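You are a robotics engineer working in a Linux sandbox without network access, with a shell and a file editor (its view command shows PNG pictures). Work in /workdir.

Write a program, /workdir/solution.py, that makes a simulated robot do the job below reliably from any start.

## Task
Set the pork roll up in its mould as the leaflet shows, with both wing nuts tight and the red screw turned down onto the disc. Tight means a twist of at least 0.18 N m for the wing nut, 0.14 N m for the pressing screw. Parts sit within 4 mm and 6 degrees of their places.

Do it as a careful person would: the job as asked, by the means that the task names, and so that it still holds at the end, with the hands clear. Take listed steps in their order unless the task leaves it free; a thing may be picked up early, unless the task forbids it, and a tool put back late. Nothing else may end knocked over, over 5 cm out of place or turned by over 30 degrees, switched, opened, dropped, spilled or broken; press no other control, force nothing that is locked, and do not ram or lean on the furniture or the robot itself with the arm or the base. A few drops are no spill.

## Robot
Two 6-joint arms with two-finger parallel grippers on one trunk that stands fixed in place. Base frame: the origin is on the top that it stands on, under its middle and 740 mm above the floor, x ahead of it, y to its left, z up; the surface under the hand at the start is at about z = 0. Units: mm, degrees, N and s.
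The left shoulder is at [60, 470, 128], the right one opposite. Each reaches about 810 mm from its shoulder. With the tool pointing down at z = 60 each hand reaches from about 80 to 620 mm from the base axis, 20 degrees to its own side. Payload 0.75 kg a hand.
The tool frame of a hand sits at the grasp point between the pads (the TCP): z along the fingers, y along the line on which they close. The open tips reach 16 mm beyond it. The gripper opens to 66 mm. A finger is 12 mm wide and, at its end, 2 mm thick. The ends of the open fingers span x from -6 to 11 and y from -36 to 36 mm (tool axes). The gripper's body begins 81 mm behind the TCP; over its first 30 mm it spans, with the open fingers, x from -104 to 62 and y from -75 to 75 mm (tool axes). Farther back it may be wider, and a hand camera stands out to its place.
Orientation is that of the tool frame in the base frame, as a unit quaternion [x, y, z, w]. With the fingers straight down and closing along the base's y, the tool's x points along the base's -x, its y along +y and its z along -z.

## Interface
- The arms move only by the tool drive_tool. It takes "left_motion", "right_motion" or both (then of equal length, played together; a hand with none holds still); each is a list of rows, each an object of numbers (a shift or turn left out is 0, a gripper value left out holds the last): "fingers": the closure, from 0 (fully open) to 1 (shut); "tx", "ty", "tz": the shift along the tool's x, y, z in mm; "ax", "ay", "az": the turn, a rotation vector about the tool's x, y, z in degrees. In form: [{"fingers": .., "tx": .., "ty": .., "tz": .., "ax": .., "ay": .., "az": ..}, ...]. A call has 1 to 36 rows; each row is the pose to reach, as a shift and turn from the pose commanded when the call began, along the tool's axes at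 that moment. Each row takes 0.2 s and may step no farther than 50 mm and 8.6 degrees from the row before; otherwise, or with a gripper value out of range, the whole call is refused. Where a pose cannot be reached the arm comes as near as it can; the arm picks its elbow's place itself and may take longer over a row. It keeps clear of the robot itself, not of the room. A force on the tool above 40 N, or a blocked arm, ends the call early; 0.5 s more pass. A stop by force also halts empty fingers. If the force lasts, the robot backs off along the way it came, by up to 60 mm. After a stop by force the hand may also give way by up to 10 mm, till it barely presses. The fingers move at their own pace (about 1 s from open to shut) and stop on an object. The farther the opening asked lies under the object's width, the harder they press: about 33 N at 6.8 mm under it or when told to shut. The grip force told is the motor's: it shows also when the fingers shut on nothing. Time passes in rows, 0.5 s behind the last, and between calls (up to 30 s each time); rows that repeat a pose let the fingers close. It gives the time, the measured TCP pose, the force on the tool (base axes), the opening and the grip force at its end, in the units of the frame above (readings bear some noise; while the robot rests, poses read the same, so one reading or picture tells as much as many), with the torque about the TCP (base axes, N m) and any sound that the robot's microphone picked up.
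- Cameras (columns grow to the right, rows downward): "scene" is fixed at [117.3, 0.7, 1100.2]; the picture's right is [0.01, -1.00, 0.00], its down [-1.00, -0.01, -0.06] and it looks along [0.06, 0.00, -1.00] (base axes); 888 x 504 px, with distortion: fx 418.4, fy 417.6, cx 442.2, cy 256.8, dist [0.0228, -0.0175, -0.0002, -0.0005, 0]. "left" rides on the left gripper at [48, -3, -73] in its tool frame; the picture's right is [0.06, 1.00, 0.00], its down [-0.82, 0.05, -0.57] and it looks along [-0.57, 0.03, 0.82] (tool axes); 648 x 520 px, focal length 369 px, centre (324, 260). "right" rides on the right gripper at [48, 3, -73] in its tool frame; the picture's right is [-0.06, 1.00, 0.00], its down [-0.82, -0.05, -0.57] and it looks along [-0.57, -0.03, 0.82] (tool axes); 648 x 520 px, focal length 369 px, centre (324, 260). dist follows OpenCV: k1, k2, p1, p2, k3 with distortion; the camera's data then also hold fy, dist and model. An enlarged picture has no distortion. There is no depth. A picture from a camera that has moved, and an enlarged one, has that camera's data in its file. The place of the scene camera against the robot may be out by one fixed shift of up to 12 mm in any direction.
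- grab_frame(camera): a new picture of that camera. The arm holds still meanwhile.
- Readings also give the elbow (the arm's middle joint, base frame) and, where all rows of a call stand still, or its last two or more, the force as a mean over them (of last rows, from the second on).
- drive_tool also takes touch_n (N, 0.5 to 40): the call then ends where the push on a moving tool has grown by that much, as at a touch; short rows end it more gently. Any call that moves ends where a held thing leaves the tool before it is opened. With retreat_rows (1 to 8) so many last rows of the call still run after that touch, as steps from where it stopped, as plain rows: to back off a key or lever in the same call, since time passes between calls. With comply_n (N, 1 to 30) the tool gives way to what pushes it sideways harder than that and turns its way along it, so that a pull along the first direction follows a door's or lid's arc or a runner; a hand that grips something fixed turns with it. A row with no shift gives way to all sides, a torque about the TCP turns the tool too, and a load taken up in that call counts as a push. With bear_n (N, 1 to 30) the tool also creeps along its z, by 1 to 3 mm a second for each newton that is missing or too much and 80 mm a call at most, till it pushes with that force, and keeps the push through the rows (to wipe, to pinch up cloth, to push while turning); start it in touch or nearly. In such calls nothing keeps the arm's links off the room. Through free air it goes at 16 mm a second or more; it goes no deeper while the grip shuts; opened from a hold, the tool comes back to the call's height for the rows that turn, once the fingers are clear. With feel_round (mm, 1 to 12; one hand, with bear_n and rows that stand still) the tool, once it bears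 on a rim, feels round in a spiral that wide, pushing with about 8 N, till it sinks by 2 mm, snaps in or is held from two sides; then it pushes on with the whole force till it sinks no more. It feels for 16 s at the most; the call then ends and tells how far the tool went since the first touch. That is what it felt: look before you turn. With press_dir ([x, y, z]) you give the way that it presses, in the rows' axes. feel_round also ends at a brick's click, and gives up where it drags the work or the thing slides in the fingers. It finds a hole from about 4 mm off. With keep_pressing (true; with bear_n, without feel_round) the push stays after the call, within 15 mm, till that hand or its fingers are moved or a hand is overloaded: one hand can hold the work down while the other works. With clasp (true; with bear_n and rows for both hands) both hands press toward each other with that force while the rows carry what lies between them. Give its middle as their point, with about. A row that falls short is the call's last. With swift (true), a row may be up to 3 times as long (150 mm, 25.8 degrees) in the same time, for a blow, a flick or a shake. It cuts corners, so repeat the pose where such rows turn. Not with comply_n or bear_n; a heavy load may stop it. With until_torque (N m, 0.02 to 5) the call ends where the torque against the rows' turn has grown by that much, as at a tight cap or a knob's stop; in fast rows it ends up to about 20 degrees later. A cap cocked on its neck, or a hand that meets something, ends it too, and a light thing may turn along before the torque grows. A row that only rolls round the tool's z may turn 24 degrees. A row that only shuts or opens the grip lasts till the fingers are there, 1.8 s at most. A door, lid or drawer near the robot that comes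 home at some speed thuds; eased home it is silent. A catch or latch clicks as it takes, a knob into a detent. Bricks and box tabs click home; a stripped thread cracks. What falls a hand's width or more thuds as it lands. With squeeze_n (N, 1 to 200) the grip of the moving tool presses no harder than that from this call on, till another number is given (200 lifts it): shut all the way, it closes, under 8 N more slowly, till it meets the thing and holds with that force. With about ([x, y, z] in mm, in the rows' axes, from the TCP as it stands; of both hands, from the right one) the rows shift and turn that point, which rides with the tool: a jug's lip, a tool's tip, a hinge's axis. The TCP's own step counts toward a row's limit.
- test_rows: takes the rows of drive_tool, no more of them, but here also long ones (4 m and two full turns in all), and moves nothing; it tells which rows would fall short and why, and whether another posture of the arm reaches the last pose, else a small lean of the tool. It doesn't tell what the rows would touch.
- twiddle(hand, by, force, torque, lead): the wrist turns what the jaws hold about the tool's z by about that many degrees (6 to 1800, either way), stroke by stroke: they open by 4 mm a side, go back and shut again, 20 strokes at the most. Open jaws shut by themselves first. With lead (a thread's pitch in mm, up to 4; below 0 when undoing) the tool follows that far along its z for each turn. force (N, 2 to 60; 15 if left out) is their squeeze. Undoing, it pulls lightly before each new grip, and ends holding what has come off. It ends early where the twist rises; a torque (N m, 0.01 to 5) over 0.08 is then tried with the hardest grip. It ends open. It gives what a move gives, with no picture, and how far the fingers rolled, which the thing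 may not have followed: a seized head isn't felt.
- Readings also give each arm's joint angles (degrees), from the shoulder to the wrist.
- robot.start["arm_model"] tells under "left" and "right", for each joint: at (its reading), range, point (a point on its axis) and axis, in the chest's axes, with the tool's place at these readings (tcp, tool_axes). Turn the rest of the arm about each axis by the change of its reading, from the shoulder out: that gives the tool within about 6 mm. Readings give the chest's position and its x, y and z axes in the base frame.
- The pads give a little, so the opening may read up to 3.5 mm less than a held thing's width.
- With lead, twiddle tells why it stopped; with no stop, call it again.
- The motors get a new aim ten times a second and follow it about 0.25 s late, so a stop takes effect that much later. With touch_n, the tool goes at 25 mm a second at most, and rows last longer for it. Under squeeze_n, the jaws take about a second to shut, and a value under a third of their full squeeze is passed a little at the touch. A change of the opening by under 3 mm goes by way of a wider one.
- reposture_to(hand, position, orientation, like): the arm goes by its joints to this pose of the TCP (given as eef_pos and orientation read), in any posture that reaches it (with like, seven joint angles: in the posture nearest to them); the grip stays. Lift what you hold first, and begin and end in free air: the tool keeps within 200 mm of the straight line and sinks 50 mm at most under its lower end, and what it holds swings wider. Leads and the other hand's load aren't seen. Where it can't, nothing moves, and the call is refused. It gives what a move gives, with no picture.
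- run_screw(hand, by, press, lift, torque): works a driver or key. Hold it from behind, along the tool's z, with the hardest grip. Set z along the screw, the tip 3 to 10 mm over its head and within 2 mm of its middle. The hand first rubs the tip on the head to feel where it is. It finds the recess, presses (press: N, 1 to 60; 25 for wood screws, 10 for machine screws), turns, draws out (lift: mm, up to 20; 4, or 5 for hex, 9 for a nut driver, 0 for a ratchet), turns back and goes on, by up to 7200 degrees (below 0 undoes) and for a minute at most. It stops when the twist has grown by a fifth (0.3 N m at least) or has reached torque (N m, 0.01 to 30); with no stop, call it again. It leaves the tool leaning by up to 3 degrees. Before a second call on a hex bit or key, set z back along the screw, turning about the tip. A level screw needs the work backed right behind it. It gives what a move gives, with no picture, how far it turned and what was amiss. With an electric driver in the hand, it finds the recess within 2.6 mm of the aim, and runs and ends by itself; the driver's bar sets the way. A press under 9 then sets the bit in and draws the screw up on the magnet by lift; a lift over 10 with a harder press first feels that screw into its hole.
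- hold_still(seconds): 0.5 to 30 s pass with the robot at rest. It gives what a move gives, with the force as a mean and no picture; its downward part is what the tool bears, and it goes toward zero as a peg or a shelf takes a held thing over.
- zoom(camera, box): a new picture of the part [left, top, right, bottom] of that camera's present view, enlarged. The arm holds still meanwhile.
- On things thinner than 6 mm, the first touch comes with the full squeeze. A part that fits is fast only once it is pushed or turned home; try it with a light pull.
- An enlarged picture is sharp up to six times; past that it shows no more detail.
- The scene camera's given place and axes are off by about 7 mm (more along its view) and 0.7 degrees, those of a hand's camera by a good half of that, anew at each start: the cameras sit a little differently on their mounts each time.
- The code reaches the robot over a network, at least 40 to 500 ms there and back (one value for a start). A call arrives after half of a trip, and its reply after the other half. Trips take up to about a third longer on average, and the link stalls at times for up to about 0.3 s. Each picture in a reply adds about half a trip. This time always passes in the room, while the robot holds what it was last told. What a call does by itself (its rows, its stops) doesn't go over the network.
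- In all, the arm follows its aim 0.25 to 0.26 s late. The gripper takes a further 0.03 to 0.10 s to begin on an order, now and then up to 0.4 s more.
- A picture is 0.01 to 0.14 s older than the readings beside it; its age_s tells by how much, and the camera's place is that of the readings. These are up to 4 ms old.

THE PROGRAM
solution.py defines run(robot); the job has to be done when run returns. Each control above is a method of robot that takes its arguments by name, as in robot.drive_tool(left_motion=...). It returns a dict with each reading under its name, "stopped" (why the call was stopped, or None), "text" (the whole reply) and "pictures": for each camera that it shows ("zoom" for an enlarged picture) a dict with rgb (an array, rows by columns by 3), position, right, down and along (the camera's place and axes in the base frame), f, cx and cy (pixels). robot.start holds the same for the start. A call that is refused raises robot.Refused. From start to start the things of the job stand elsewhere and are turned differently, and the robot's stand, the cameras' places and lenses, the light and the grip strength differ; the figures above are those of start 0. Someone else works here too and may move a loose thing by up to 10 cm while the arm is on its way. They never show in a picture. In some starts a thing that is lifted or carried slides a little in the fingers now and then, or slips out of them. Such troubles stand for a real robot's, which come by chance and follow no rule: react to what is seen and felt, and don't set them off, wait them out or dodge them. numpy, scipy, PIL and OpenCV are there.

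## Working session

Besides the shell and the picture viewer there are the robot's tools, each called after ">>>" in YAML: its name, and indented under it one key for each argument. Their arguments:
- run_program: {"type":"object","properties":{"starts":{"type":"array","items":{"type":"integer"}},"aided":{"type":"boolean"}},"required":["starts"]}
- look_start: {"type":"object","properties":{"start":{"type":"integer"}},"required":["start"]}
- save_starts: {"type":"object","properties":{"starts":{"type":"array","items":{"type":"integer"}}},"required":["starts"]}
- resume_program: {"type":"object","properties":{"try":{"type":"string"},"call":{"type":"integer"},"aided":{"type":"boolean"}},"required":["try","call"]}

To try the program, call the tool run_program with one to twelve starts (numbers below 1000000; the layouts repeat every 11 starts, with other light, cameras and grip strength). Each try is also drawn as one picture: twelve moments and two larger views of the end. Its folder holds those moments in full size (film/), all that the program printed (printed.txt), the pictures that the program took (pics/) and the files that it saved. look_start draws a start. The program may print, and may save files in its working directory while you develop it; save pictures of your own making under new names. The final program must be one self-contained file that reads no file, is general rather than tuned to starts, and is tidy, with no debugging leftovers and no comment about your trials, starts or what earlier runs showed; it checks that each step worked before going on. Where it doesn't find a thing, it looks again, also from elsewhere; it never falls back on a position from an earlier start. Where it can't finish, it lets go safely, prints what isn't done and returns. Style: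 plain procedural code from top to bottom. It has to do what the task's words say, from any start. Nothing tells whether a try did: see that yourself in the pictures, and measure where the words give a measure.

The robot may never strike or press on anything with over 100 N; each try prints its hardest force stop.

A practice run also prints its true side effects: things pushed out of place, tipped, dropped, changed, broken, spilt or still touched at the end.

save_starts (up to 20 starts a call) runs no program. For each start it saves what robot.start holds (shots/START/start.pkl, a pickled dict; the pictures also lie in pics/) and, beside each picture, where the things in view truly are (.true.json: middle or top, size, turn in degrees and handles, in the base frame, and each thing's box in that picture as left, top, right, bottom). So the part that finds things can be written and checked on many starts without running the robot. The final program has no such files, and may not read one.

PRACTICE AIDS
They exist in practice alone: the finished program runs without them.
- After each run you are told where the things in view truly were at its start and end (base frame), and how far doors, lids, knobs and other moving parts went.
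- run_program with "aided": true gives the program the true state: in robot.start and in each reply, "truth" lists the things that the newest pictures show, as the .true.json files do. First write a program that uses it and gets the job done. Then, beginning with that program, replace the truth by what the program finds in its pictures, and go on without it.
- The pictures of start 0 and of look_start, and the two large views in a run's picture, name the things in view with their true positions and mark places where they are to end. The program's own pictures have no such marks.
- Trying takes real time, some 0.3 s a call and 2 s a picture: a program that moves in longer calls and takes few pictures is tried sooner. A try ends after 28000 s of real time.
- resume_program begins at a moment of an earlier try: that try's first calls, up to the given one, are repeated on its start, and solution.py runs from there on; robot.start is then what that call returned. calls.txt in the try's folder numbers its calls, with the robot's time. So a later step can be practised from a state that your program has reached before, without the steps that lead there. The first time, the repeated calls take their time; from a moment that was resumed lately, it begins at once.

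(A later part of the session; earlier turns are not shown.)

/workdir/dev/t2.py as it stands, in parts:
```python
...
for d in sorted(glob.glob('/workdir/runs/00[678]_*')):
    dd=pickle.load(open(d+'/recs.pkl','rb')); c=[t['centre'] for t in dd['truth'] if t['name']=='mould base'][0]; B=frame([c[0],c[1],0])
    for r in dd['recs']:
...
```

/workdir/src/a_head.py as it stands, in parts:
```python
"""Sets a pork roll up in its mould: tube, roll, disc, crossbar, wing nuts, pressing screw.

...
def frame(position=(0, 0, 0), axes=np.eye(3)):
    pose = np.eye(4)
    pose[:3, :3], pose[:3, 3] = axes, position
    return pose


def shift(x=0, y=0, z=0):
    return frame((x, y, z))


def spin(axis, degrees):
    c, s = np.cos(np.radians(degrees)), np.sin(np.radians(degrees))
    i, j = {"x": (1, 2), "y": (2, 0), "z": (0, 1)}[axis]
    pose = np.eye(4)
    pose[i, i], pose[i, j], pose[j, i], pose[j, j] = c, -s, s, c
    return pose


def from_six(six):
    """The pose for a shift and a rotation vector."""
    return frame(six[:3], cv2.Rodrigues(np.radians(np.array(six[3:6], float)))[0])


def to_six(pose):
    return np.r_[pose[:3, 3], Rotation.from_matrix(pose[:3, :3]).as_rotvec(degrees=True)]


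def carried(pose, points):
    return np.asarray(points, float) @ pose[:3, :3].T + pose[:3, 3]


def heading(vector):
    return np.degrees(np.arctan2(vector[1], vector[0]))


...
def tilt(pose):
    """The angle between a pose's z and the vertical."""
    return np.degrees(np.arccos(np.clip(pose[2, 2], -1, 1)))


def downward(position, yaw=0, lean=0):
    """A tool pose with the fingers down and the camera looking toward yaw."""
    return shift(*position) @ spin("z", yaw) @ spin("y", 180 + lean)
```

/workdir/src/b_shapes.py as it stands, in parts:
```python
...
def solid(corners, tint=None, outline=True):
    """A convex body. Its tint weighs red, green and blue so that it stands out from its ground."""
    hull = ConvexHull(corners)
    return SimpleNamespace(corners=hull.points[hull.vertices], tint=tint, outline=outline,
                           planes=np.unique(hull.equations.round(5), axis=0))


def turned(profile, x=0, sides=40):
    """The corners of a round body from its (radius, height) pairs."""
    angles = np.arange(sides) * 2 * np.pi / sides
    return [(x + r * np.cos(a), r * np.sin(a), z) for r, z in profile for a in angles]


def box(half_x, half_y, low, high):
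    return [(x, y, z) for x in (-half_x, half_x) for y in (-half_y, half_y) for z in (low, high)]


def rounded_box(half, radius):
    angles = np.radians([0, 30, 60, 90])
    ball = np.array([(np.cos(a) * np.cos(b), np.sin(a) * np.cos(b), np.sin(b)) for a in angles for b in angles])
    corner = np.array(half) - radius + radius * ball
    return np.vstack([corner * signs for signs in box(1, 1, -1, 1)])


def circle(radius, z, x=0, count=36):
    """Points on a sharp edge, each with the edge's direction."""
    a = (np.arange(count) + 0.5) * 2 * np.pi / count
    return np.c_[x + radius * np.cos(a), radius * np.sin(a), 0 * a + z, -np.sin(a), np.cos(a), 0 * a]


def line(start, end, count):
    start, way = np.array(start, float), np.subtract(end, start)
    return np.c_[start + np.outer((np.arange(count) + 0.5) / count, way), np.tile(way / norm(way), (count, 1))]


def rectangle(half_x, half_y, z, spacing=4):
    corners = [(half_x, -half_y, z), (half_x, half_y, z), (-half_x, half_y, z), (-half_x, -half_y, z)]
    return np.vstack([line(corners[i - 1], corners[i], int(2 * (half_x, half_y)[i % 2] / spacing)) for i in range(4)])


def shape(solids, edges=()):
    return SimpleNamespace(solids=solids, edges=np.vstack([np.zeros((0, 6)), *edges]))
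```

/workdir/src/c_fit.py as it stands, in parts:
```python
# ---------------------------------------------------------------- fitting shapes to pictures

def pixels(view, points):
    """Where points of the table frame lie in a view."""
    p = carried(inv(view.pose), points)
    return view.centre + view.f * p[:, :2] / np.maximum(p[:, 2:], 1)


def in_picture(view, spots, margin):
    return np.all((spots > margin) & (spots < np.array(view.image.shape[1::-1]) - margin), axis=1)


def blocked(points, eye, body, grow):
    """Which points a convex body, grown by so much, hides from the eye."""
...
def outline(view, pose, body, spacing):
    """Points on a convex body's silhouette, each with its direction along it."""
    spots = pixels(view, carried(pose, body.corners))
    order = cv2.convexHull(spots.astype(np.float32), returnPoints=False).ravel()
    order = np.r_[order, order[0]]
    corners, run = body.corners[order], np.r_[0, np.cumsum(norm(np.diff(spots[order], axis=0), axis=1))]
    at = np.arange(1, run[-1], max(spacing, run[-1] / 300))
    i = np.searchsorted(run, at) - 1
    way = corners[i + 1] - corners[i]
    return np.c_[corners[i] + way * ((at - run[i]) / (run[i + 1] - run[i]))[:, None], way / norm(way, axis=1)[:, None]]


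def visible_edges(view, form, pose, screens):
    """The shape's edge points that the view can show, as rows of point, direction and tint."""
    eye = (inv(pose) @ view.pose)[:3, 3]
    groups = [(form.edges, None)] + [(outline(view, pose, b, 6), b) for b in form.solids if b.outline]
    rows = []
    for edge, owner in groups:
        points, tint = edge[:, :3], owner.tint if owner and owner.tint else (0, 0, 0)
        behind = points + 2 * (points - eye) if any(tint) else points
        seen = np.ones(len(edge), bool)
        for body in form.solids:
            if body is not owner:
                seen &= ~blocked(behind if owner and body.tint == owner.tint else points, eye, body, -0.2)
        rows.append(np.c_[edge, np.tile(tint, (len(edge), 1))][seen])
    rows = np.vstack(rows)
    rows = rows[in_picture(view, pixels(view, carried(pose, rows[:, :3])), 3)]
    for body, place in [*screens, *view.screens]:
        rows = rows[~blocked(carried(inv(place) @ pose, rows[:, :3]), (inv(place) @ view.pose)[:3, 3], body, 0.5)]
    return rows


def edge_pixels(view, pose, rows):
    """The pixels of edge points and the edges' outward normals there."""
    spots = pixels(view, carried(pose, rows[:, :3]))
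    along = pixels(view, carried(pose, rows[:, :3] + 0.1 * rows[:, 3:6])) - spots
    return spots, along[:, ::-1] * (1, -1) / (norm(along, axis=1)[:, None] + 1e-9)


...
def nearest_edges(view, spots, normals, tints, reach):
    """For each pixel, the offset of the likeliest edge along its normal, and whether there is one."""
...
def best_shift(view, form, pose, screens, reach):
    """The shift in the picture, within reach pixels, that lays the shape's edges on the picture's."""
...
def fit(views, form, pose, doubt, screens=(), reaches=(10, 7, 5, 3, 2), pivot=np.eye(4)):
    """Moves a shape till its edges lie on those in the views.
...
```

View /workdir/v/a.png

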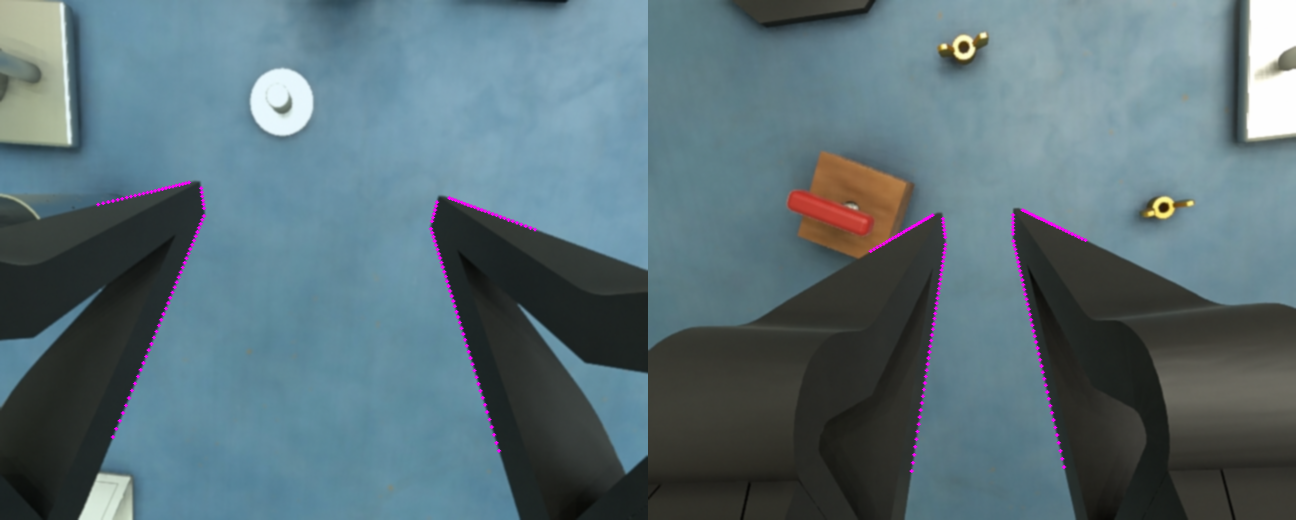

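```bash
cd /workdir/src && cat > b2_parts.py <<'E'
BRASS, RED, GREEN, NOT_BLUE = (0.6, 0.2, -1), (1, -1, 0), (0, 0.6, -1), (1.4, 0, -1.4)
POST_X, PLATE_TOP, SHOULDER, STUD_TOP = 56, 14, 147, 166
TUBE_LENGTH, ROLL_LENGTH, DISC_HEIGHT, BAR_HEIGHT = 110, 100, 26.5, 10


def wing(side):
    return carried(spin("z", 90 - 90 * side) @ shift(13, 0, 13.5) @ spin("y", 22), rounded_box((4.5, 2, 10.5), 1.9))


SHAPES = {
    "base": shape(
        [solid(box(85, 55, 3, 12.7), NOT_BLUE, outline=False), solid(turned([(36, 12), (36, 20)]), outline=False)]
        + [solid(turned([(7.4, 14), (7.4, 146.6)], x)) for x in (-POST_X, POST_X)]
        + [solid(turned([(3.9, 147), (3.9, 165), (3, 166)], x), outline=False) for x in (-POST_X, POST_X)],
        [circle(32.2, 21.5), circle(36, 21.5)]
        + [circle(r, z, x, 20) for x in (-POST_X, POST_X) for r, z in ((7.4, 146.65), (3, STUD_TOP))]),
    "tube": shape([solid(turned([(29.5, 0), (29.5, TUBE_LENGTH)]))], [circle(28, TUBE_LENGTH, 0, 60), circle(29.5, TUBE_LENGTH, 0, 60)]),
    "roll": shape([solid(turned([(21, 0), (25, 4), (25, 96), (21, ROLL_LENGTH)]), GREEN)]),
    "disc": shape([solid(turned([(26, 0), (26, 3)]), outline=False), solid(turned([(9, 3), (9, DISC_HEIGHT)]))],
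                  [circle(26, 3, 0, 72), circle(8.5, DISC_HEIGHT)]),
    "crossbar": shape([solid(box(72, 14, 0, BAR_HEIGHT), outline=False)],
                      [rectangle(72, 14, BAR_HEIGHT, 3), circle(6.5, BAR_HEIGHT, 0, 24),
                       circle(5, BAR_HEIGHT, -POST_X, 20), circle(5, BAR_HEIGHT, POST_X, 20)]),
    "nut": shape([solid(turned([(9, 0), (9, 13)]), BRASS), solid(wing(1), BRASS), solid(wing(-1), BRASS)],
                 [circle(4.2, 13, 0, 20)]),
    "screw": shape([solid(turned([(6, 0), (6, 57)]), outline=False), solid(rounded_box((29, 7.5, 8), 3) + (0, 0, 64), RED)]),
    "block": shape([solid(box(35, 35, 0, 36))]),
}
SHAPES["base"].edges = np.vstack([SHAPES["base"].edges, rectangle(85, 55, 12.72)])


def finger_edges(opening):
    """The fingers' edges that a hand's own camera sees, in the tool frame."""
    edges = []
    for side in (1, -1):
        far, near, root, back, flank = [(x, side * (opening / 2 + y), z) for x, y, z in (
            (-1.55, 0.08, 16.3), (8.37, 0.08, 16.3), (-22.1, 5.85, -40), (8.37, 1.97, 16.3), (13.65, 13.6, -10))]
        edges += [line(far, root, 40), line(far, near, 8)[1:-1], line(back, flank, 25)[1:]]
    return shape([], edges)


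def finger_screens(opening, tool):
    """The bodies of the fingers, each with its place, as they block the view."""
    blade = [(x, y, 16.5) for x in (-1.6, 8.4) for y in (0, 2.1)] + [(x, y, -30) for x in (-18.5, 17.8) for y in (4.8, 23)]
    heel = [(x, y, z) for x, z in ((-19, -30), (18, -30), (30, -43), (32, -70), (-30, -70)) for y in (6, 27)]
    return [(solid(np.multiply(corners, (1, side, 1))), tool @ shift(y=side * opening / 2))
            for side in (1, -1) for corners in (blade, heel)]


E
python3 - <<'E'
import re
s=open('/workdir/src/b_shapes.py').read()
s=s.replace('''def shape(solids, edges=()):
    return SimpleNamespace(solids=solids, edges=np.vstack([np.zeros((0, 6)), *edges]))
''','''def shape(solids, edges=(), tinted=()):
    """A thing's bodies and sharp edges. Tinted edges run anticlockwise round a face that is not blue."""
    rows = [np.c_[e, np.tile(tint, (len(e), 1))] for group, tint in ((edges, (0, 0, 0)), (tinted, NOT_BLUE)) for e in group]
    return SimpleNamespace(solids=solids, edges=np.vstack([np.zeros((0, 9)), *rows]))
''')
open('/workdir/src/b_shapes.py','w').write(s)
s=open('/workdir/src/b2_parts.py').read()
s=s.replace('''SHAPES["base"].edges = np.vstack([SHAPES["base"].edges, rectangle(85, 55, 12.72)])
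''','').replace('''((7.4, 146.65), (3, STUD_TOP))]),''','''((7.4, 146.65), (3, STUD_TOP))],
        [rectangle(85, 55, 12.7)]),''').replace('solid(box(85, 55, 3, 12.7), NOT_BLUE, outline=False)','solid(box(85, 55, 3, 12.7), outline=False)')
open('/workdir/src/b2_parts.py','w').write(s)
s=open('/workdir/src/c_fit.py').read()
a=s.index('def visible_edges'); b=s.index('def edge_pixels')
s=s[:a]+'''def visible_edges(view, form, pose, screens):
    """The shape's edge points that the view can show, as rows of point, direction and tint."""
    eye = (inv(pose) @ view.pose)[:3, 3]
    groups = [(form.edges, None)] + [(outline(view, pose, b, 6), b) for b in form.solids if b.outline]
    rows = []
    for edge, owner in groups:
        points, seen = edge[:, :3], np.ones(len(edge), bool)
        for body in form.solids:
            if body is not owner:
                alike = owner and owner.tint and owner.tint == body.tint
                seen &= ~blocked(points + 2 * (points - eye) if alike else points, eye, body, -0.2)
        rows.append(edge[seen])
    rows = np.vstack(rows)
    rows = rows[in_picture(view, pixels(view, carried(pose, rows[:, :3])), 3)]
    for body, place in [*screens, *view.screens]:
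        rows = rows[~blocked(carried(inv(place) @ pose, rows[:, :3]), (inv(place) @ view.pose)[:3, 3], body, 0.5)]
    return rows


'''+s[b:]
s=s.replace('''    return np.c_[corners[i] + way * ((at - run[i]) / (run[i + 1] - run[i]))[:, None], way / norm(way, axis=1)[:, None]]
''','''    points = corners[i] + way * ((at - run[i]) / (run[i + 1] - run[i]))[:, None]
    return np.c_[points, way / norm(way, axis=1)[:, None], np.tile(body.tint or (0, 0, 0), (len(at), 1))]
''').replace('each with its direction along it.','anticlockwise, as rows of point, direction and tint.').replace('returnPoints=False).ravel()','clockwise=True, returnPoints=False).ravel()').replace('along[:, ::-1] * (1, -1) / (norm','along[:, ::-1] * (-1, 1) / (norm')
open('/workdir/src/c_fit.py','w').write(s)
E
cat > d_arm.py <<'E'
# ---------------------------------------------------------------- the arms' geometry

UPPER_ARM, FOREARM, WRIST, TIP = np.array([60, 0, 300]), 300, 200, 16.3
JOINT_LOW, JOINT_HIGH = np.array([-172, -100, 28, -172, 12, -171]), np.array([172, 66, 172, 172, 122, 171])
JOINT_PLAY = np.array([0.1, 0.5, 0.3, 0.2, 0.2, 0.15])


def shoulder(hand):
    return np.array([60, 470 * SIDE[hand], 128])


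def links(hand, joints):
    """The poses of elbow, wrist and tool for six joint angles."""
    turn = -SIDE[hand]
    elbow = shift(*shoulder(hand)) @ spin("z", turn * joints[0]) @ spin("y", joints[1]) @ shift(*UPPER_ARM)
    wrist = elbow @ spin("y", joints[2]) @ shift(z=FOREARM) @ spin("z", turn * joints[3])
    return elbow, wrist, wrist @ spin("y", joints[4]) @ spin("z", turn * joints[5]) @ shift(z=WRIST)


def joints_for(hand, tool):
    """The joint angles for a tool pose, with the elbow up. Beyond reach the arm is stretched."""
    turn, upper = -SIDE[hand], norm(UPPER_ARM)
    wrist = tool[:3, 3] - WRIST * tool[:3, 2] - shoulder(hand)
    span, crook = norm(wrist), np.degrees(np.arctan2(UPPER_ARM[0], UPPER_ARM[2]))
    corner = lambda a, b, c: np.degrees(np.arccos(np.clip((a * a + b * b - c * c) / (2 * a * b), -1, 1)))
    lift = np.degrees(np.arccos(wrist[2] / span)) - corner(upper, span, FOREARM) - crook
    bend = 180 - corner(upper, FOREARM, span) + crook
    rest = inv(spin("z", heading(wrist)) @ spin("y", lift + bend)) @ tool
    return np.array([turn * heading(wrist), lift, bend, turn * heading(rest[:3, 2]), tilt(rest),
                     turn * heading(rest[2, :3] * (-1, 1, 1))])


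def joints_to_read(job, hand, tool):
    """The joint readings at which the tool truly has this pose."""
    error = job.error[hand]
    return joints_for(hand, inv(from_six(error[6:12])) @ tool) - error[:6]


def correction(hand, joints, error):
    """What turns a pose that the motors tell into the true one, for joint offsets and a misplaced stand."""
    return from_six(error[6:12]) @ links(hand, joints + error[:6])[2] @ inv(links(hand, joints)[2])


def in_reach(joints):
    return bool(np.all((joints > JOINT_LOW) & (joints < JOINT_HIGH)))


def read_joints(job, hand):
    return np.delete(job.reading[hand + "_joint angles"], 2)


def read_tool(job, hand):
    return frame(job.reading[hand + "_eef_pos"], Rotation.from_quat(job.reading[hand + "_orientation"]).as_matrix())


def tool_pose(job, hand):
    return correction(hand, read_joints(job, hand), job.error[hand]) @ read_tool(job, hand)


def opening(job, hand):
    return job.reading[hand + "_opening"]


# ---------------------------------------------------------------- clearance

BODY_BALLS = np.array([(x, y, -94, 14) for x in (-12, 12) for y in np.linspace(-63, 63, 7)]
                      + [(50, 0, -76, 15), (-80, -9, -119, 31), (-80, 9, -119, 31), (-42, 0, -122, 18)]
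                      + [(0, 0, z, 42) for z in (-135, -170, -205)])
FIXTURES = [(solid(turned([(r, 0), (r, top)], sides=12)), shift(x, y)) for x, y, r, top in (
    (0, 0, 58, 45), (0, 0, 32, 700), (60, 470, 100, 20), (60, 470, 58, 150), (60, -470, 100, 20), (60, -470, 58, 150))]


def arm_balls(job, hand, joints, gap):
    """Balls (x, y, z, radius) that fill the gripper, the forearm and what the hand holds."""
    error = job.error[hand]
    elbow, wrist, tool = (from_six(error[6:12]) @ link for link in links(hand, joints + error[:6]))
    fingers = [(3.4 - 0.08 * d + k * (3.5 + 0.12 * d), side * (gap / 2 + 1 + 0.27 * d), TIP - d, 1.5 + 0.17 * d)
               for d in (3, 10, 20, 33, 50, 68) for k in (-1, 0, 1) for side in (1, -1)]
    balls = np.vstack([fingers, BODY_BALLS])
    balls[:, :3] = carried(tool, balls[:, :3])
    forearm = np.c_[np.linspace(wrist[:3, 3], elbow[:3, 3], 7), np.full(7, 36)]
    if not job.held[hand]:
        return np.vstack([balls, forearm])
    load = filling(job.held[hand].kind)
    return np.vstack([balls, forearm, np.c_[carried(tool @ job.held[hand].in_hand, load[:, :3]), load[:, 3]]])


def filling(kind):
    """Balls that roughly fill a part, in its own frame."""
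    ring = lambda radius, heights, ball: [(*p, ball) for p in turned([(radius - ball, z) for z in heights], sides=12)]
    return np.array({"tube": ring(29.5, np.linspace(5, 105, 8), 6), "roll": ring(25, np.linspace(6, 94, 7), 6),
                     "disc": ring(26, [3], 3), "nut": [(-13, 0, 16, 8), (13, 0, 16, 8), (0, 0, 8, 9)],
                     "crossbar": [(x, y, 5, 6) for x in np.linspace(-67, 67, 13) for y in (-9, 9)],
                     "screw": [(0, 0, z, 6) for z in range(6, 60, 10)] + [(x, 0, 64, 8) for x in (-22, -11, 11, 22)]}[kind])


def bodies(job, without=()):
    """The bodies of all things whose places are known, each with its place."""
    return [(body, thing.pose) for thing in job.things if thing.pose is not None and not any(thing is t for t in without)
            for body in SHAPES[thing.kind].solids]


def clearance(job, hand, postures, gap, without=()):
    """The least room that the arm and its load have in these postures, leaving out the table."""
    balls = np.vstack([arm_balls(job, hand, joints, gap) for joints in postures])
    other = arm_balls(job, OTHER[hand], read_joints(job, OTHER[hand]), 66)
    room = (norm(balls[:, None, :3] - other[:, :3], axis=2) - balls[:, 3:] - other[:, 3]).min() - 15
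    for body, place in FIXTURES + bodies(job, [*without, job.held[hand]]):
        near = carried(inv(place), balls[:, :3])
        close = np.all((near > body.corners.min(axis=0) - 90) & (near < body.corners.max(axis=0) + 90), axis=1)
        if close.any():
            room = min(room, ((near[close] @ body.planes[:, :3].T + body.planes[:, 3]).max(axis=1) - balls[close, 3]).min())
    return min(room, 40)


# ---------------------------------------------------------------- moving

class Trouble(Exception):
    """A step did not work."""


def call(job, control, **arguments):
    reply = getattr(job.robot, control)(**arguments)
    if "left_eef_pos" in reply:
        job.reading = reply
    return reply


def drive(job, hand, aims, fingers=None, **options):
    """Sends poses, as the motors tell them, as rows. Gives the reason if the call stopped early."""
    rows = [dict(zip(("tx", "ty", "tz", "ax", "ay", "az"), to_six(inv(job.aim[hand]) @ aim).round(3).tolist())) for aim in aims]
    for row, gap in zip(rows, fingers or ()):
        row["fingers"] = float(np.clip(1 - gap / 66, 0, 1))
    stopped = call(job, "drive_tool", **{hand + "_motion": rows}, **options)["stopped"]
    lag = to_six(inv(aims[-1]) @ read_tool(job, hand))
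    lost = stopped or "bear_n" in options or "comply_n" in options or norm(lag[:3]) > 14 or norm(lag[3:]) > 4
    job.aim[hand] = read_tool(job, hand) if lost else aims[-1]
    return stopped


def set_fingers(job, hand, gap, **options):
    drive(job, hand, [job.aim[hand]] * 2, [gap] * 2, **options)


def between(hand, postures, stride):
    """Postures along a way through the given ones, so close that each step is a row."""
    steps = [postures[0]]
    for start, end in zip(postures, postures[1:]):
        probes = [links(hand, q)[2] for q in np.linspace(start, end, 9)]
        moves = np.array([to_six(inv(a) @ b) for a, b in zip(probes, probes[1:])])
        count = 8 * max(norm(moves[:, :3], axis=1).max() / stride, norm(moves[:, 3:], axis=1).max() / 7)
        steps += list(np.linspace(start, end, int(count) + 2)[1:])
    return steps


def follow(job, hand, postures, **options):
    aims = [links(hand, joints)[2] for joints in postures]
    for first in range(0, len(aims), 35):
        rows = aims[first:first + 35]
        stopped = drive(job, hand, rows + rows[-1:], **options)
        if stopped:
            return stopped
        if norm(read_tool(job, hand)[:3, 3] - rows[-1][:3, 3]) > 14:
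            return "the arm fell short"
    return None


def straight(job, hand, start, end, stride):
    """The postures along a straight line between two tool poses."""
    way = to_six(inv(start) @ end)
    count = int(max(norm(way[:3]) / stride, norm(way[3:]) / 6)) + 1
    return [joints_to_read(job, hand, start @ from_six(way * k / count)) for k in range(1, count + 1)]


def aimed_pose(job, hand):
    return correction(hand, read_joints(job, hand), job.error[hand]) @ job.aim[hand]


def slide(job, hand, goal, stride=15, **options):
    """Moves the tool straight to a pose. Gives the reason if it stopped early."""
    return follow(job, hand, straight(job, hand, aimed_pose(job, hand), goal, stride), **options)


def travel(job, hand, goal):
    """Moves the tool to a pose by the lowest way that keeps well clear of everything."""
    start, gap = aimed_pose(job, hand), opening(job, hand)
    first, last = joints_for(hand, job.aim[hand]), joints_to_read(job, hand, goal)
    at_ends = [clearance(job, hand, [q], gap) for q in (first, last)]
    tucks = [0, 12, 25]
    best = None
    for height in (0, 120, 160, 200, 230, 260, 290, 320):
        rise, fall = ([q for q in straight(job, hand, end, shift(z=max(0, height - end[2, 3])) @ end, 25) if in_reach(q)]
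                      for end in (start, goal))
        rise, fall = [first] + rise, fall[::-1] + [last]
        for tuck in tucks:
            middle = (rise[-1] + fall[0]) / 2 + np.array([0, -1, 1, 0, 0, 0]) * tuck
            way = between(hand, rise + [middle] * (tuck > 0) + fall, 25 if job.held[hand] else 40)
            ends = [min(20, min(at_ends[0] + norm(way_point - start[:3, 3]) / 5, at_ends[1] + norm(way_point - goal[:3, 3]) / 5) - 3)
                    for way_point in (links(hand, q + job.error[hand][:6])[2][:3, 3] for q in way)]
            spare = min(clearance(job, hand, [q], gap) - need for q, need in zip(way, ends))
            if (not tuck or in_reach(middle)) and (best is None or spare > best[0]):
                best = spare, way
            if best[0] >= 0:
                break
        if best[0] >= 0:
            break
    if best[0] < -12:
        raise Trouble(f"the {hand} hand has no clear way")
    stopped = follow(job, hand, best[1][1:])
    if stopped:
        raise Trouble(f"the {hand} hand was stopped on its way: {stopped}")


def settle(job, hand, goal, within=0.6, tries=10):
    """Nudges the tool through the joints' friction till it rests at the goal. Gives what is left sideways."""
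    joints = joints_to_read(job, hand, goal)
    target = links(hand, joints)[2]
    slopes = np.array([to_six(inv(target) @ links(hand, joints + 0.1 * e)[2]) / 0.1 for e in np.eye(6)]).T
    bias = np.zeros(6)
    for attempt in range(tries + 1):
        miss = to_six(inv(read_tool(job, hand)) @ target)
        off = target[:3, :3] @ miss[:3]
        if attempt == tries or (norm(off[:2]) < within and abs(off[2]) < 2 * within and norm(miss[3:]) < 0.7):
            break
        miss[3:] /= 2
        bias += np.clip(0.7 * miss, -2, 2) * (attempt > 0)
        push = slopes @ (JOINT_PLAY * np.tanh(np.linalg.solve(slopes, miss) / 0.07))
        drive(job, hand, [target @ from_six(bias + 0.8 * push)] * 2 + [target @ from_six(bias)])
    if attempt:
        job.aim[hand] = target
    return norm(off[:2])


E
cat > e_look.py <<'E'
# ---------------------------------------------------------------- looking

def told_pose(picture):
    axes = Rotation.from_matrix(np.c_[picture["right"], picture["down"], picture["along"]]).as_matrix()
    return frame(picture["position"], axes)


def make_view(job, camera, picture):
    view = SimpleNamespace(camera=camera, told=told_pose(picture), pose=told_pose(picture), f=picture["f"], screens=[],
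                           centre=np.array([picture["cx"], picture["cy"]]),
                           image=cv2.GaussianBlur(picture["rgb"].astype(np.float32), (0, 0), 0.8))
    if camera in HANDS:
        view.joints, view.tool = read_joints(job, camera), tool_pose(job, camera)
        view.pose = correction(camera, view.joints, job.error[camera]) @ view.told @ from_six(job.error[camera][12:])
        view.screens = finger_screens(opening(job, camera), view.tool)
    return view


def look(job, camera, points=None, margin=25, most=3):
    """A new view from a camera, enlarged up to so many times round the points if any are given."""
    if points is None:
        return make_view(job, camera, call(job, "grab_frame", camera=camera)["pictures"][camera])
    whole = make_view(job, camera, job.robot.start["pictures"][camera])
    if camera in HANDS:
        whole.pose = whole.tool @ job.mount[camera] @ from_six(job.error[camera][12:])
    size = np.array(whole.image.shape[1::-1])
    spots = np.clip(pixels(whole, points), 0, size)
    half = size / 2 * np.clip(((np.ptp(spots, axis=0) + 2 * margin) / size).max(), 1 / most, 0.99)
    middle = np.clip((spots.min(axis=0) + spots.max(axis=0)) / 2, half, size - half)
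    window = [int(round(v)) for v in (*(middle - half), *(middle + half))]
    return make_view(job, camera, call(job, "zoom", camera=camera, box=window)["pictures"]["zoom"])


def corners_of(thing, pose=None):
    return carried(thing.pose if pose is None else pose, np.vstack([b.corners for b in SHAPES[thing.kind].solids]))


def shifted_in(view, pose, point, by):
    """The pose moved across the line of sight so that a point of it shifts by so many pixels."""
    depth = carried(inv(view.pose) @ pose, point)[2]
    return shift(*(view.pose[:3, :2] @ by * depth / view.f)) @ pose


# ---------------------------------------------------------------- calibrating the arms on the mould's base

ERROR_DOUBT = np.array([1.5, 1, 1, 4, 2, 4] + [12] * 3 + [0.7] * 3 + [6] * 3 + [0.5] * 3)
SIGHTING_FLOOR = np.diag(np.square([0.25] * 3 + [0.05] * 3))
SIGHTING_POSES = ((130, 0, 250, 0, 0), (120, -55, 245, 0, 0), (250, -40, 230, -12, 10), (320, 0, 235, -20, 0),
                  (240, 35, 230, -10, -10), (120, 55, 245, 0, 0), (95, 105, 235, 0, 0), (70, 0, 235, 18, 0),
                  (95, -105, 235, 0, 0), (170, -20, 215, -25, -12), (190, 20, 280, 5, 12))


def solve_errors(job, hand):
    """Fits the joints' offsets, the stand's place and the camera's mount to all sightings so far."""
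    def misses(error):
        mount, parts = from_six(error[12:]), [error / ERROR_DOUBT]
        for s in job.sightings[hand]:
            camera = correction(hand, s.joints, error) @ s.told @ mount
            parts.append(s.weight @ to_six(inv(job.base.pose) @ camera @ s.base))
        parts += [to_six(inv(seen) @ job.mount[hand] @ mount) / 0.4 for seen in job.mounts_seen[hand]]
        return np.concatenate(parts)

    job.error[hand] = least_squares(misses, job.error[hand], loss="soft_l1", f_scale=2, x_scale=ERROR_DOUBT).x


def sight_base(job, view, reach=0):
    """Measures where the base lies in a hand's view, and keeps that for the calibration."""
    form, pose, screens = SHAPES["base"], job.base.pose, bodies(job, [job.base])
    screens = [] if reach else screens
    if reach:
        by = best_shift(view, form, pose, screens, reach)
        pose = view.pose @ from_six([0, 0, 0, *np.degrees(by[::-1] * (-1, 1) / view.f), 0]) @ inv(view.pose) @ pose
    result = fit([view], form, pose, [15] * 3 + [4] * 3, screens, (14, 10, 8, 6, 4, 3, 2) if reach else (5, 3, 2))
    if result.share < 0.6 or result.count < 120:
        return False
    weight = np.linalg.cholesky(inv(inv(result.information) + SIGHTING_FLOOR)).T
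    job.sightings[view.camera].append(SimpleNamespace(joints=view.joints, told=view.told, weight=weight,
                                                      base=inv(view.pose) @ result.pose))
    solve_errors(job, view.camera)
    return True


def sight_fingers(job, view):
    """Measures how the camera sits on its gripper, from the open fingers in its view."""
    bare = SimpleNamespace(**{**vars(view), "screens": []})
    form = finger_edges(66)
    tries = [view.tool @ shift(z=depth) for depth in (-8, -4, 0, 4, 8)]
    tries = [shifted_in(bare, pose, (3, 0, TIP), best_shift(bare, form, pose, [], 40)) for pose in tries]
    result = max((fit([bare], form, pose, [8] * 3 + [0.5] * 3) for pose in tries), key=lambda r: r.share)
    if result.share > 0.8:
        job.mounts_seen[view.camera].append(inv(result.pose) @ view.pose)


def calibrate(job, hand):
    """Looks at the base from all round, so that the hand's true pose follows from its readings."""
    centre = job.base.pose[:3, 3]
    toward = heading(shoulder(hand) - centre)
    for distance, bearing, height, lean, roll in SIGHTING_POSES:
        position = carried(shift(*centre) @ spin("z", toward + bearing), (distance, 0, height))
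        goal = downward(position, toward + bearing + 180, lean) @ spin("x", roll)
        joints = joints_to_read(job, hand, goal)
        if not in_reach(joints) or clearance(job, hand, [joints], 66) < 22:
            continue
        travel(job, hand, goal)
        known = len(job.sightings[hand])
        if len(job.mounts_seen[hand]) < 2:
            view = look(job, hand)
            sight_fingers(job, view)
        else:
            view = look(job, hand, corners_of(job.base))
        sight_base(job, view, 70 if known < 2 else 25)
    if len(job.sightings[hand]) < 4 or not job.mounts_seen[hand]:
        raise Trouble(f"the {hand} camera does not make out the base or its fingers")


def park(job, hand):
    travel(job, hand, downward((370, 470 * SIDE[hand], 255)))


def new_job(robot):
    job = SimpleNamespace(robot=robot, reading=robot.start, things=[], held={h: None for h in HANDS},
                          error={h: np.zeros(18) for h in HANDS}, sightings={h: [] for h in HANDS},
                          mounts_seen={h: [] for h in HANDS})
    job.aim = {h: read_tool(job, h) for h in HANDS}
    job.mount = {h: inv(job.aim[h]) @ told_pose(robot.start["pictures"][h]) for h in HANDS}
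    return job


def new_thing(job, kind, pose=None):
    job.things.append(SimpleNamespace(kind=kind, pose=pose, in_hand=None))
    return job.things[-1]


E
cd ../dev; cat > dv.py <<'E'
import glob,pickle,time,os,sys
FILES=sorted(glob.glob('/workdir/src/*.py'))
FILES=[f for f in FILES if not f.endswith('b2_parts.py')]; FILES.insert(2,'/workdir/src/b2_parts.py')
def source(): return ''.join(open(f).read() for f in FILES)
for f in FILES: exec(compile(open(f).read(),f,'exec'))
np.set_printoptions(precision=2, suppress=True, linewidth=200)
NAMES={'mould base':'base','mould tube':'tube','wrapped pork roll':'roll','pressing disc':'disc','mould crossbar':'crossbar','wing nut':'nut','pressing screw':'screw','screw block':'block'}
DV=SimpleNamespace(n=0,f=None,views=[],t0=time.time())
def log(*a):
    if DV.f is None: DV.f=open('log.txt','w')
    print(f'[{DV.n}]',*a,file=DV.f,flush=True)
def draw(view,form,pose,screens=(),k=1.0,crop=None,img=None):
    if img is None: img=cv2.resize(np.clip(view.image,0,255).astype(np.uint8),None,fx=k,fy=k,interpolation=cv2.INTER_CUBIC)
    rows=visible_edges(view,form,pose,screens)
    if len(rows):
        u,n=edge_pixels(view,pose,rows); d,f=nearest_edges(view,u,n,rows[:,6:],2)
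        for p,ok in zip(u,f&(abs(d)<1.2)): cv2.circle(img,tuple(int(v) for v in np.round((p*k-.5)*4)),5,(255,0,255) if ok else (0,255,255),-1,cv2.LINE_AA,2)
        if crop:
            c=(u.min(0)+u.max(0))/2*k; x,y=int(max(0,min(img.shape[1]-crop,c[0]-crop/2))),int(max(0,min(img.shape[0]-crop,c[1]-crop/2))); img=img[y:y+crop,x:x+crop]
    return img
_call=call
def call(job,control,**a):
    r=_call(job,control,**a); DV.n+=1
    if r.get('stopped'): log('STOP',control,r['stopped'])
    for k in r:
        if 'sound' in k or 'heard' in k: log('SOUND',k,r[k])
    if r.get('pictures'): DV.truth=r.get('truth'); DV.pic=list(r['pictures'].values())[0]
    return r
_look=look
def look(job,*a,**k):
    v=_look(job,*a,**k); v.n=DV.n; v.truth=getattr(DV,'truth',None)
    os.makedirs('views',exist_ok=True); pickle.dump({**vars(v),'image':DV.pic['rgb'],'things':[(t.kind,t.pose) for t in job.things]},open(f'views/{DV.n:04d}.pkl','wb'))
    return v
def load_view(f):
    v=SimpleNamespace(**pickle.load(open(f,'rb'))); v.image=cv2.GaussianBlur(v.image.astype(np.float32),(0,0),.8); return v
def true_things(job):
    for t in job.robot.start['truth']:
        if t['name'] in NAMES:
            th=new_thing(job,NAMES[t['name']],shift(*t['centre'][:2],t['foot_top_z'][0])@spin('z',t['yaw']))
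    job.base=get(job,'base')
def get(job,kind,i=0): return [t for t in job.things if t.kind==kind][i]
def save(job,name):
    pickle.dump({k:v for k,v in vars(job).items() if k!='robot'}|{'start_pictures':job.robot.start.get('pictures')},open(name+'.pkl','wb')); log('SAVED',name)
def load(robot,path):
    d=pickle.load(open(path,'rb')); robot.start['pictures']=d.pop('start_pictures'); job=SimpleNamespace(robot=robot,**d); return job
E
cd ..; cat > solution.py <<'E'
import sys; sys.path.insert(0,'/workdir/dev')
from dv import *
def run(robot):
    job=new_job(robot); true_things(job)
    for h in HANDS: park(job,h)
    for h in HANDS:
        t=time.time(); calibrate(job,h); log(h,len(job.sightings[h]),job.error[h],[to_six(inv(job.mount[h])@m) for m in job.mounts_seen[h]],time.time()-t)
        for s in job.sightings[h]:
            log(to_six(inv(job.base.pose)@correction(h,s.joints,job.error[h])@s.told@from_six(job.error[h][12:])@s.base))
        for th in job.things:
            if th.kind in('base','block') or th.pose[1,3]*SIDE[h]<0: continue
            c=th.pose[:3,3]; top=corners_of(th)[:,2].max(); az=heading(c-shoulder(h)); n=0
            for dy,lean,up in((0,0,45),(70,-30,40),(-70,-30,40),(130,-15,30),(-130,20,50)):
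                g=downward((c[0],c[1],top+up),az+dy,lean)@shift(x=15); q=joints_to_read(job,h,g)
                if in_reach(q) and clearance(job,h,[q],66)>12:
                    travel(job,h,g); v=look(job,h,corners_of(th)); log('view',th.kind,v.n)
        park(job,h)
    save(job,'cal')
E
```

```text
(no output)
```

>>> run_program:
  starts: [4]
  aided: true

```text
start 4: the program ran to its end; ended at 267 s after 100 calls; force stops 0; side effects: none; picture: runs/011_start4/film.png
truly, at the start (base frame, mm): mould tube middle [348.0, 158.0, 55.0], turned -122.0 degrees; wrapped pork roll middle [145.0, 249.0, 50.0], turned -92.0 degrees; pressing disc middle [139.0, 352.0, 13.0], turned -75.0 degrees; mould crossbar middle [131.0, -204.0, 5.0], turned -70.0 degrees; wing nut middle [339.0, -206.0, 12.0], turned -81.0 degrees; wing nut middle [200.0, -354.0, 12.0], turned -83.0 degrees; pressing screw middle [314.0, -455.0, 44.0], turned -117.0 degrees; mould base middle [240.0, -60.0, 83.0], turned -90.0 degrees; screw block middle [314.0, -455.0, 18.0], turned -117.0 degrees; leaflet middle [698.0, -21.0, 133.0], turned -85.0 degrees
truly, at the end (base frame, mm): mould tube middle [348.0, 158.0, 55.0], turned -122.0 degrees; wrapped pork roll middle [145.0, 249.0, 50.0], turned -92.0 degrees; pressing disc middle [139.0, 352.0, 13.0], turned -75.0 degrees; mould crossbar middle [131.0, -204.0, 5.0], turned -70.0 degrees; wing nut middle [339.0, -206.0, 12.0], turned -81.0 degrees; wing nut middle [200.0, -354.0, 12.0], turned -83.0 degrees; pressing screw middle [314.0, -455.0, 44.0], turned -117.0 degrees; screw block middle [314.0, -455.0, 18.0], turned -117.0 degrees; peppercorn tin middle [755.0, 490.0, 43.0], turned -112.0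 degrees
```

```bash
cd /workdir; grep -v view runs/011*/log.txt; grep -c view runs/011*/log.txt
```

```text
[16] left 7 [-0.24  0.18 -0.06  0.96 -0.13  0.32 -1.3   1.75 -1.17  0.38 -0.17  0.1  -1.89  0.15 -1.01 -0.33  0.23  0.01] [array([-1.95, -0.39, -1.19, -0.3 ,  0.43,  0.14]), array([-1.93, -0.4 , -1.17, -0.3 ,  0.43,  0.14])] 27.479713439941406
[16] [-1.07 -0.46  1.06 -0.01  0.04  0.1 ]
[16] [-0.67  0.17  0.71 -0.11  0.08 -0.03]
[16] [ 0.03  0.08 -0.1  -0.   -0.    0.15]
[16] [ 5.75  2.29 -3.18  0.43 -0.85 -0.23]
[16] [-0.13 -0.49  0.17  0.03  0.05 -0.08]
[16] [ 0.07 -0.03 -0.19 -0.05 -0.05  0.01]
[16] [ 0.46  0.15 -0.19 -0.03 -0.01 -0.02]
[58] right 11 [ 0.06 -0.02 -0.37  0.03 -0.42  3.11 -1.98 -0.51 -1.46 -0.11  0.14 -0.04 -1.04 -5.34 -8.07 -0.19 -0.39  0.21] [array([-0.92, -5.43, -7.86, -0.11, -0.52,  0.07]), array([-0.9 , -5.5 , -7.87, -0.16, -0.52,  0.08])] 42.77683973312378
[58] [ 0.23 -0.14  0.53 -0.04  0.   -0.01]
[58] [ 0.11 -0.25  0.27  0.04 -0.02  0.04]
[58] [ 0.11 -0.1   0.02  0.18  0.03  0.  ]
[58] [-0.71  0.21 -0.16  0.03  0.03  0.08]
[58] [-0.65 -0.01 -0.35  0.04  0.01 -0.01]
[58] [ 0.11  0.11 -0.02  0.01  0.02 -0.07]
[58] [ 0.45  0.08 -0.09 -0.02  0.02 -0.1 ]
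[58] [ 0.12  0.01  0.15 -0.02 -0.06  0.03]
[58] [ 0.12 -0.1   0.05 -0.05 -0.02 -0.06]
[58] [-0.28  0.07 -0.03 -0.05  0.02  0.12]
[58] [-0.28  0.03 -0.51 -0.03  0.01 -0.01]
[100] SAVED cal
27
```

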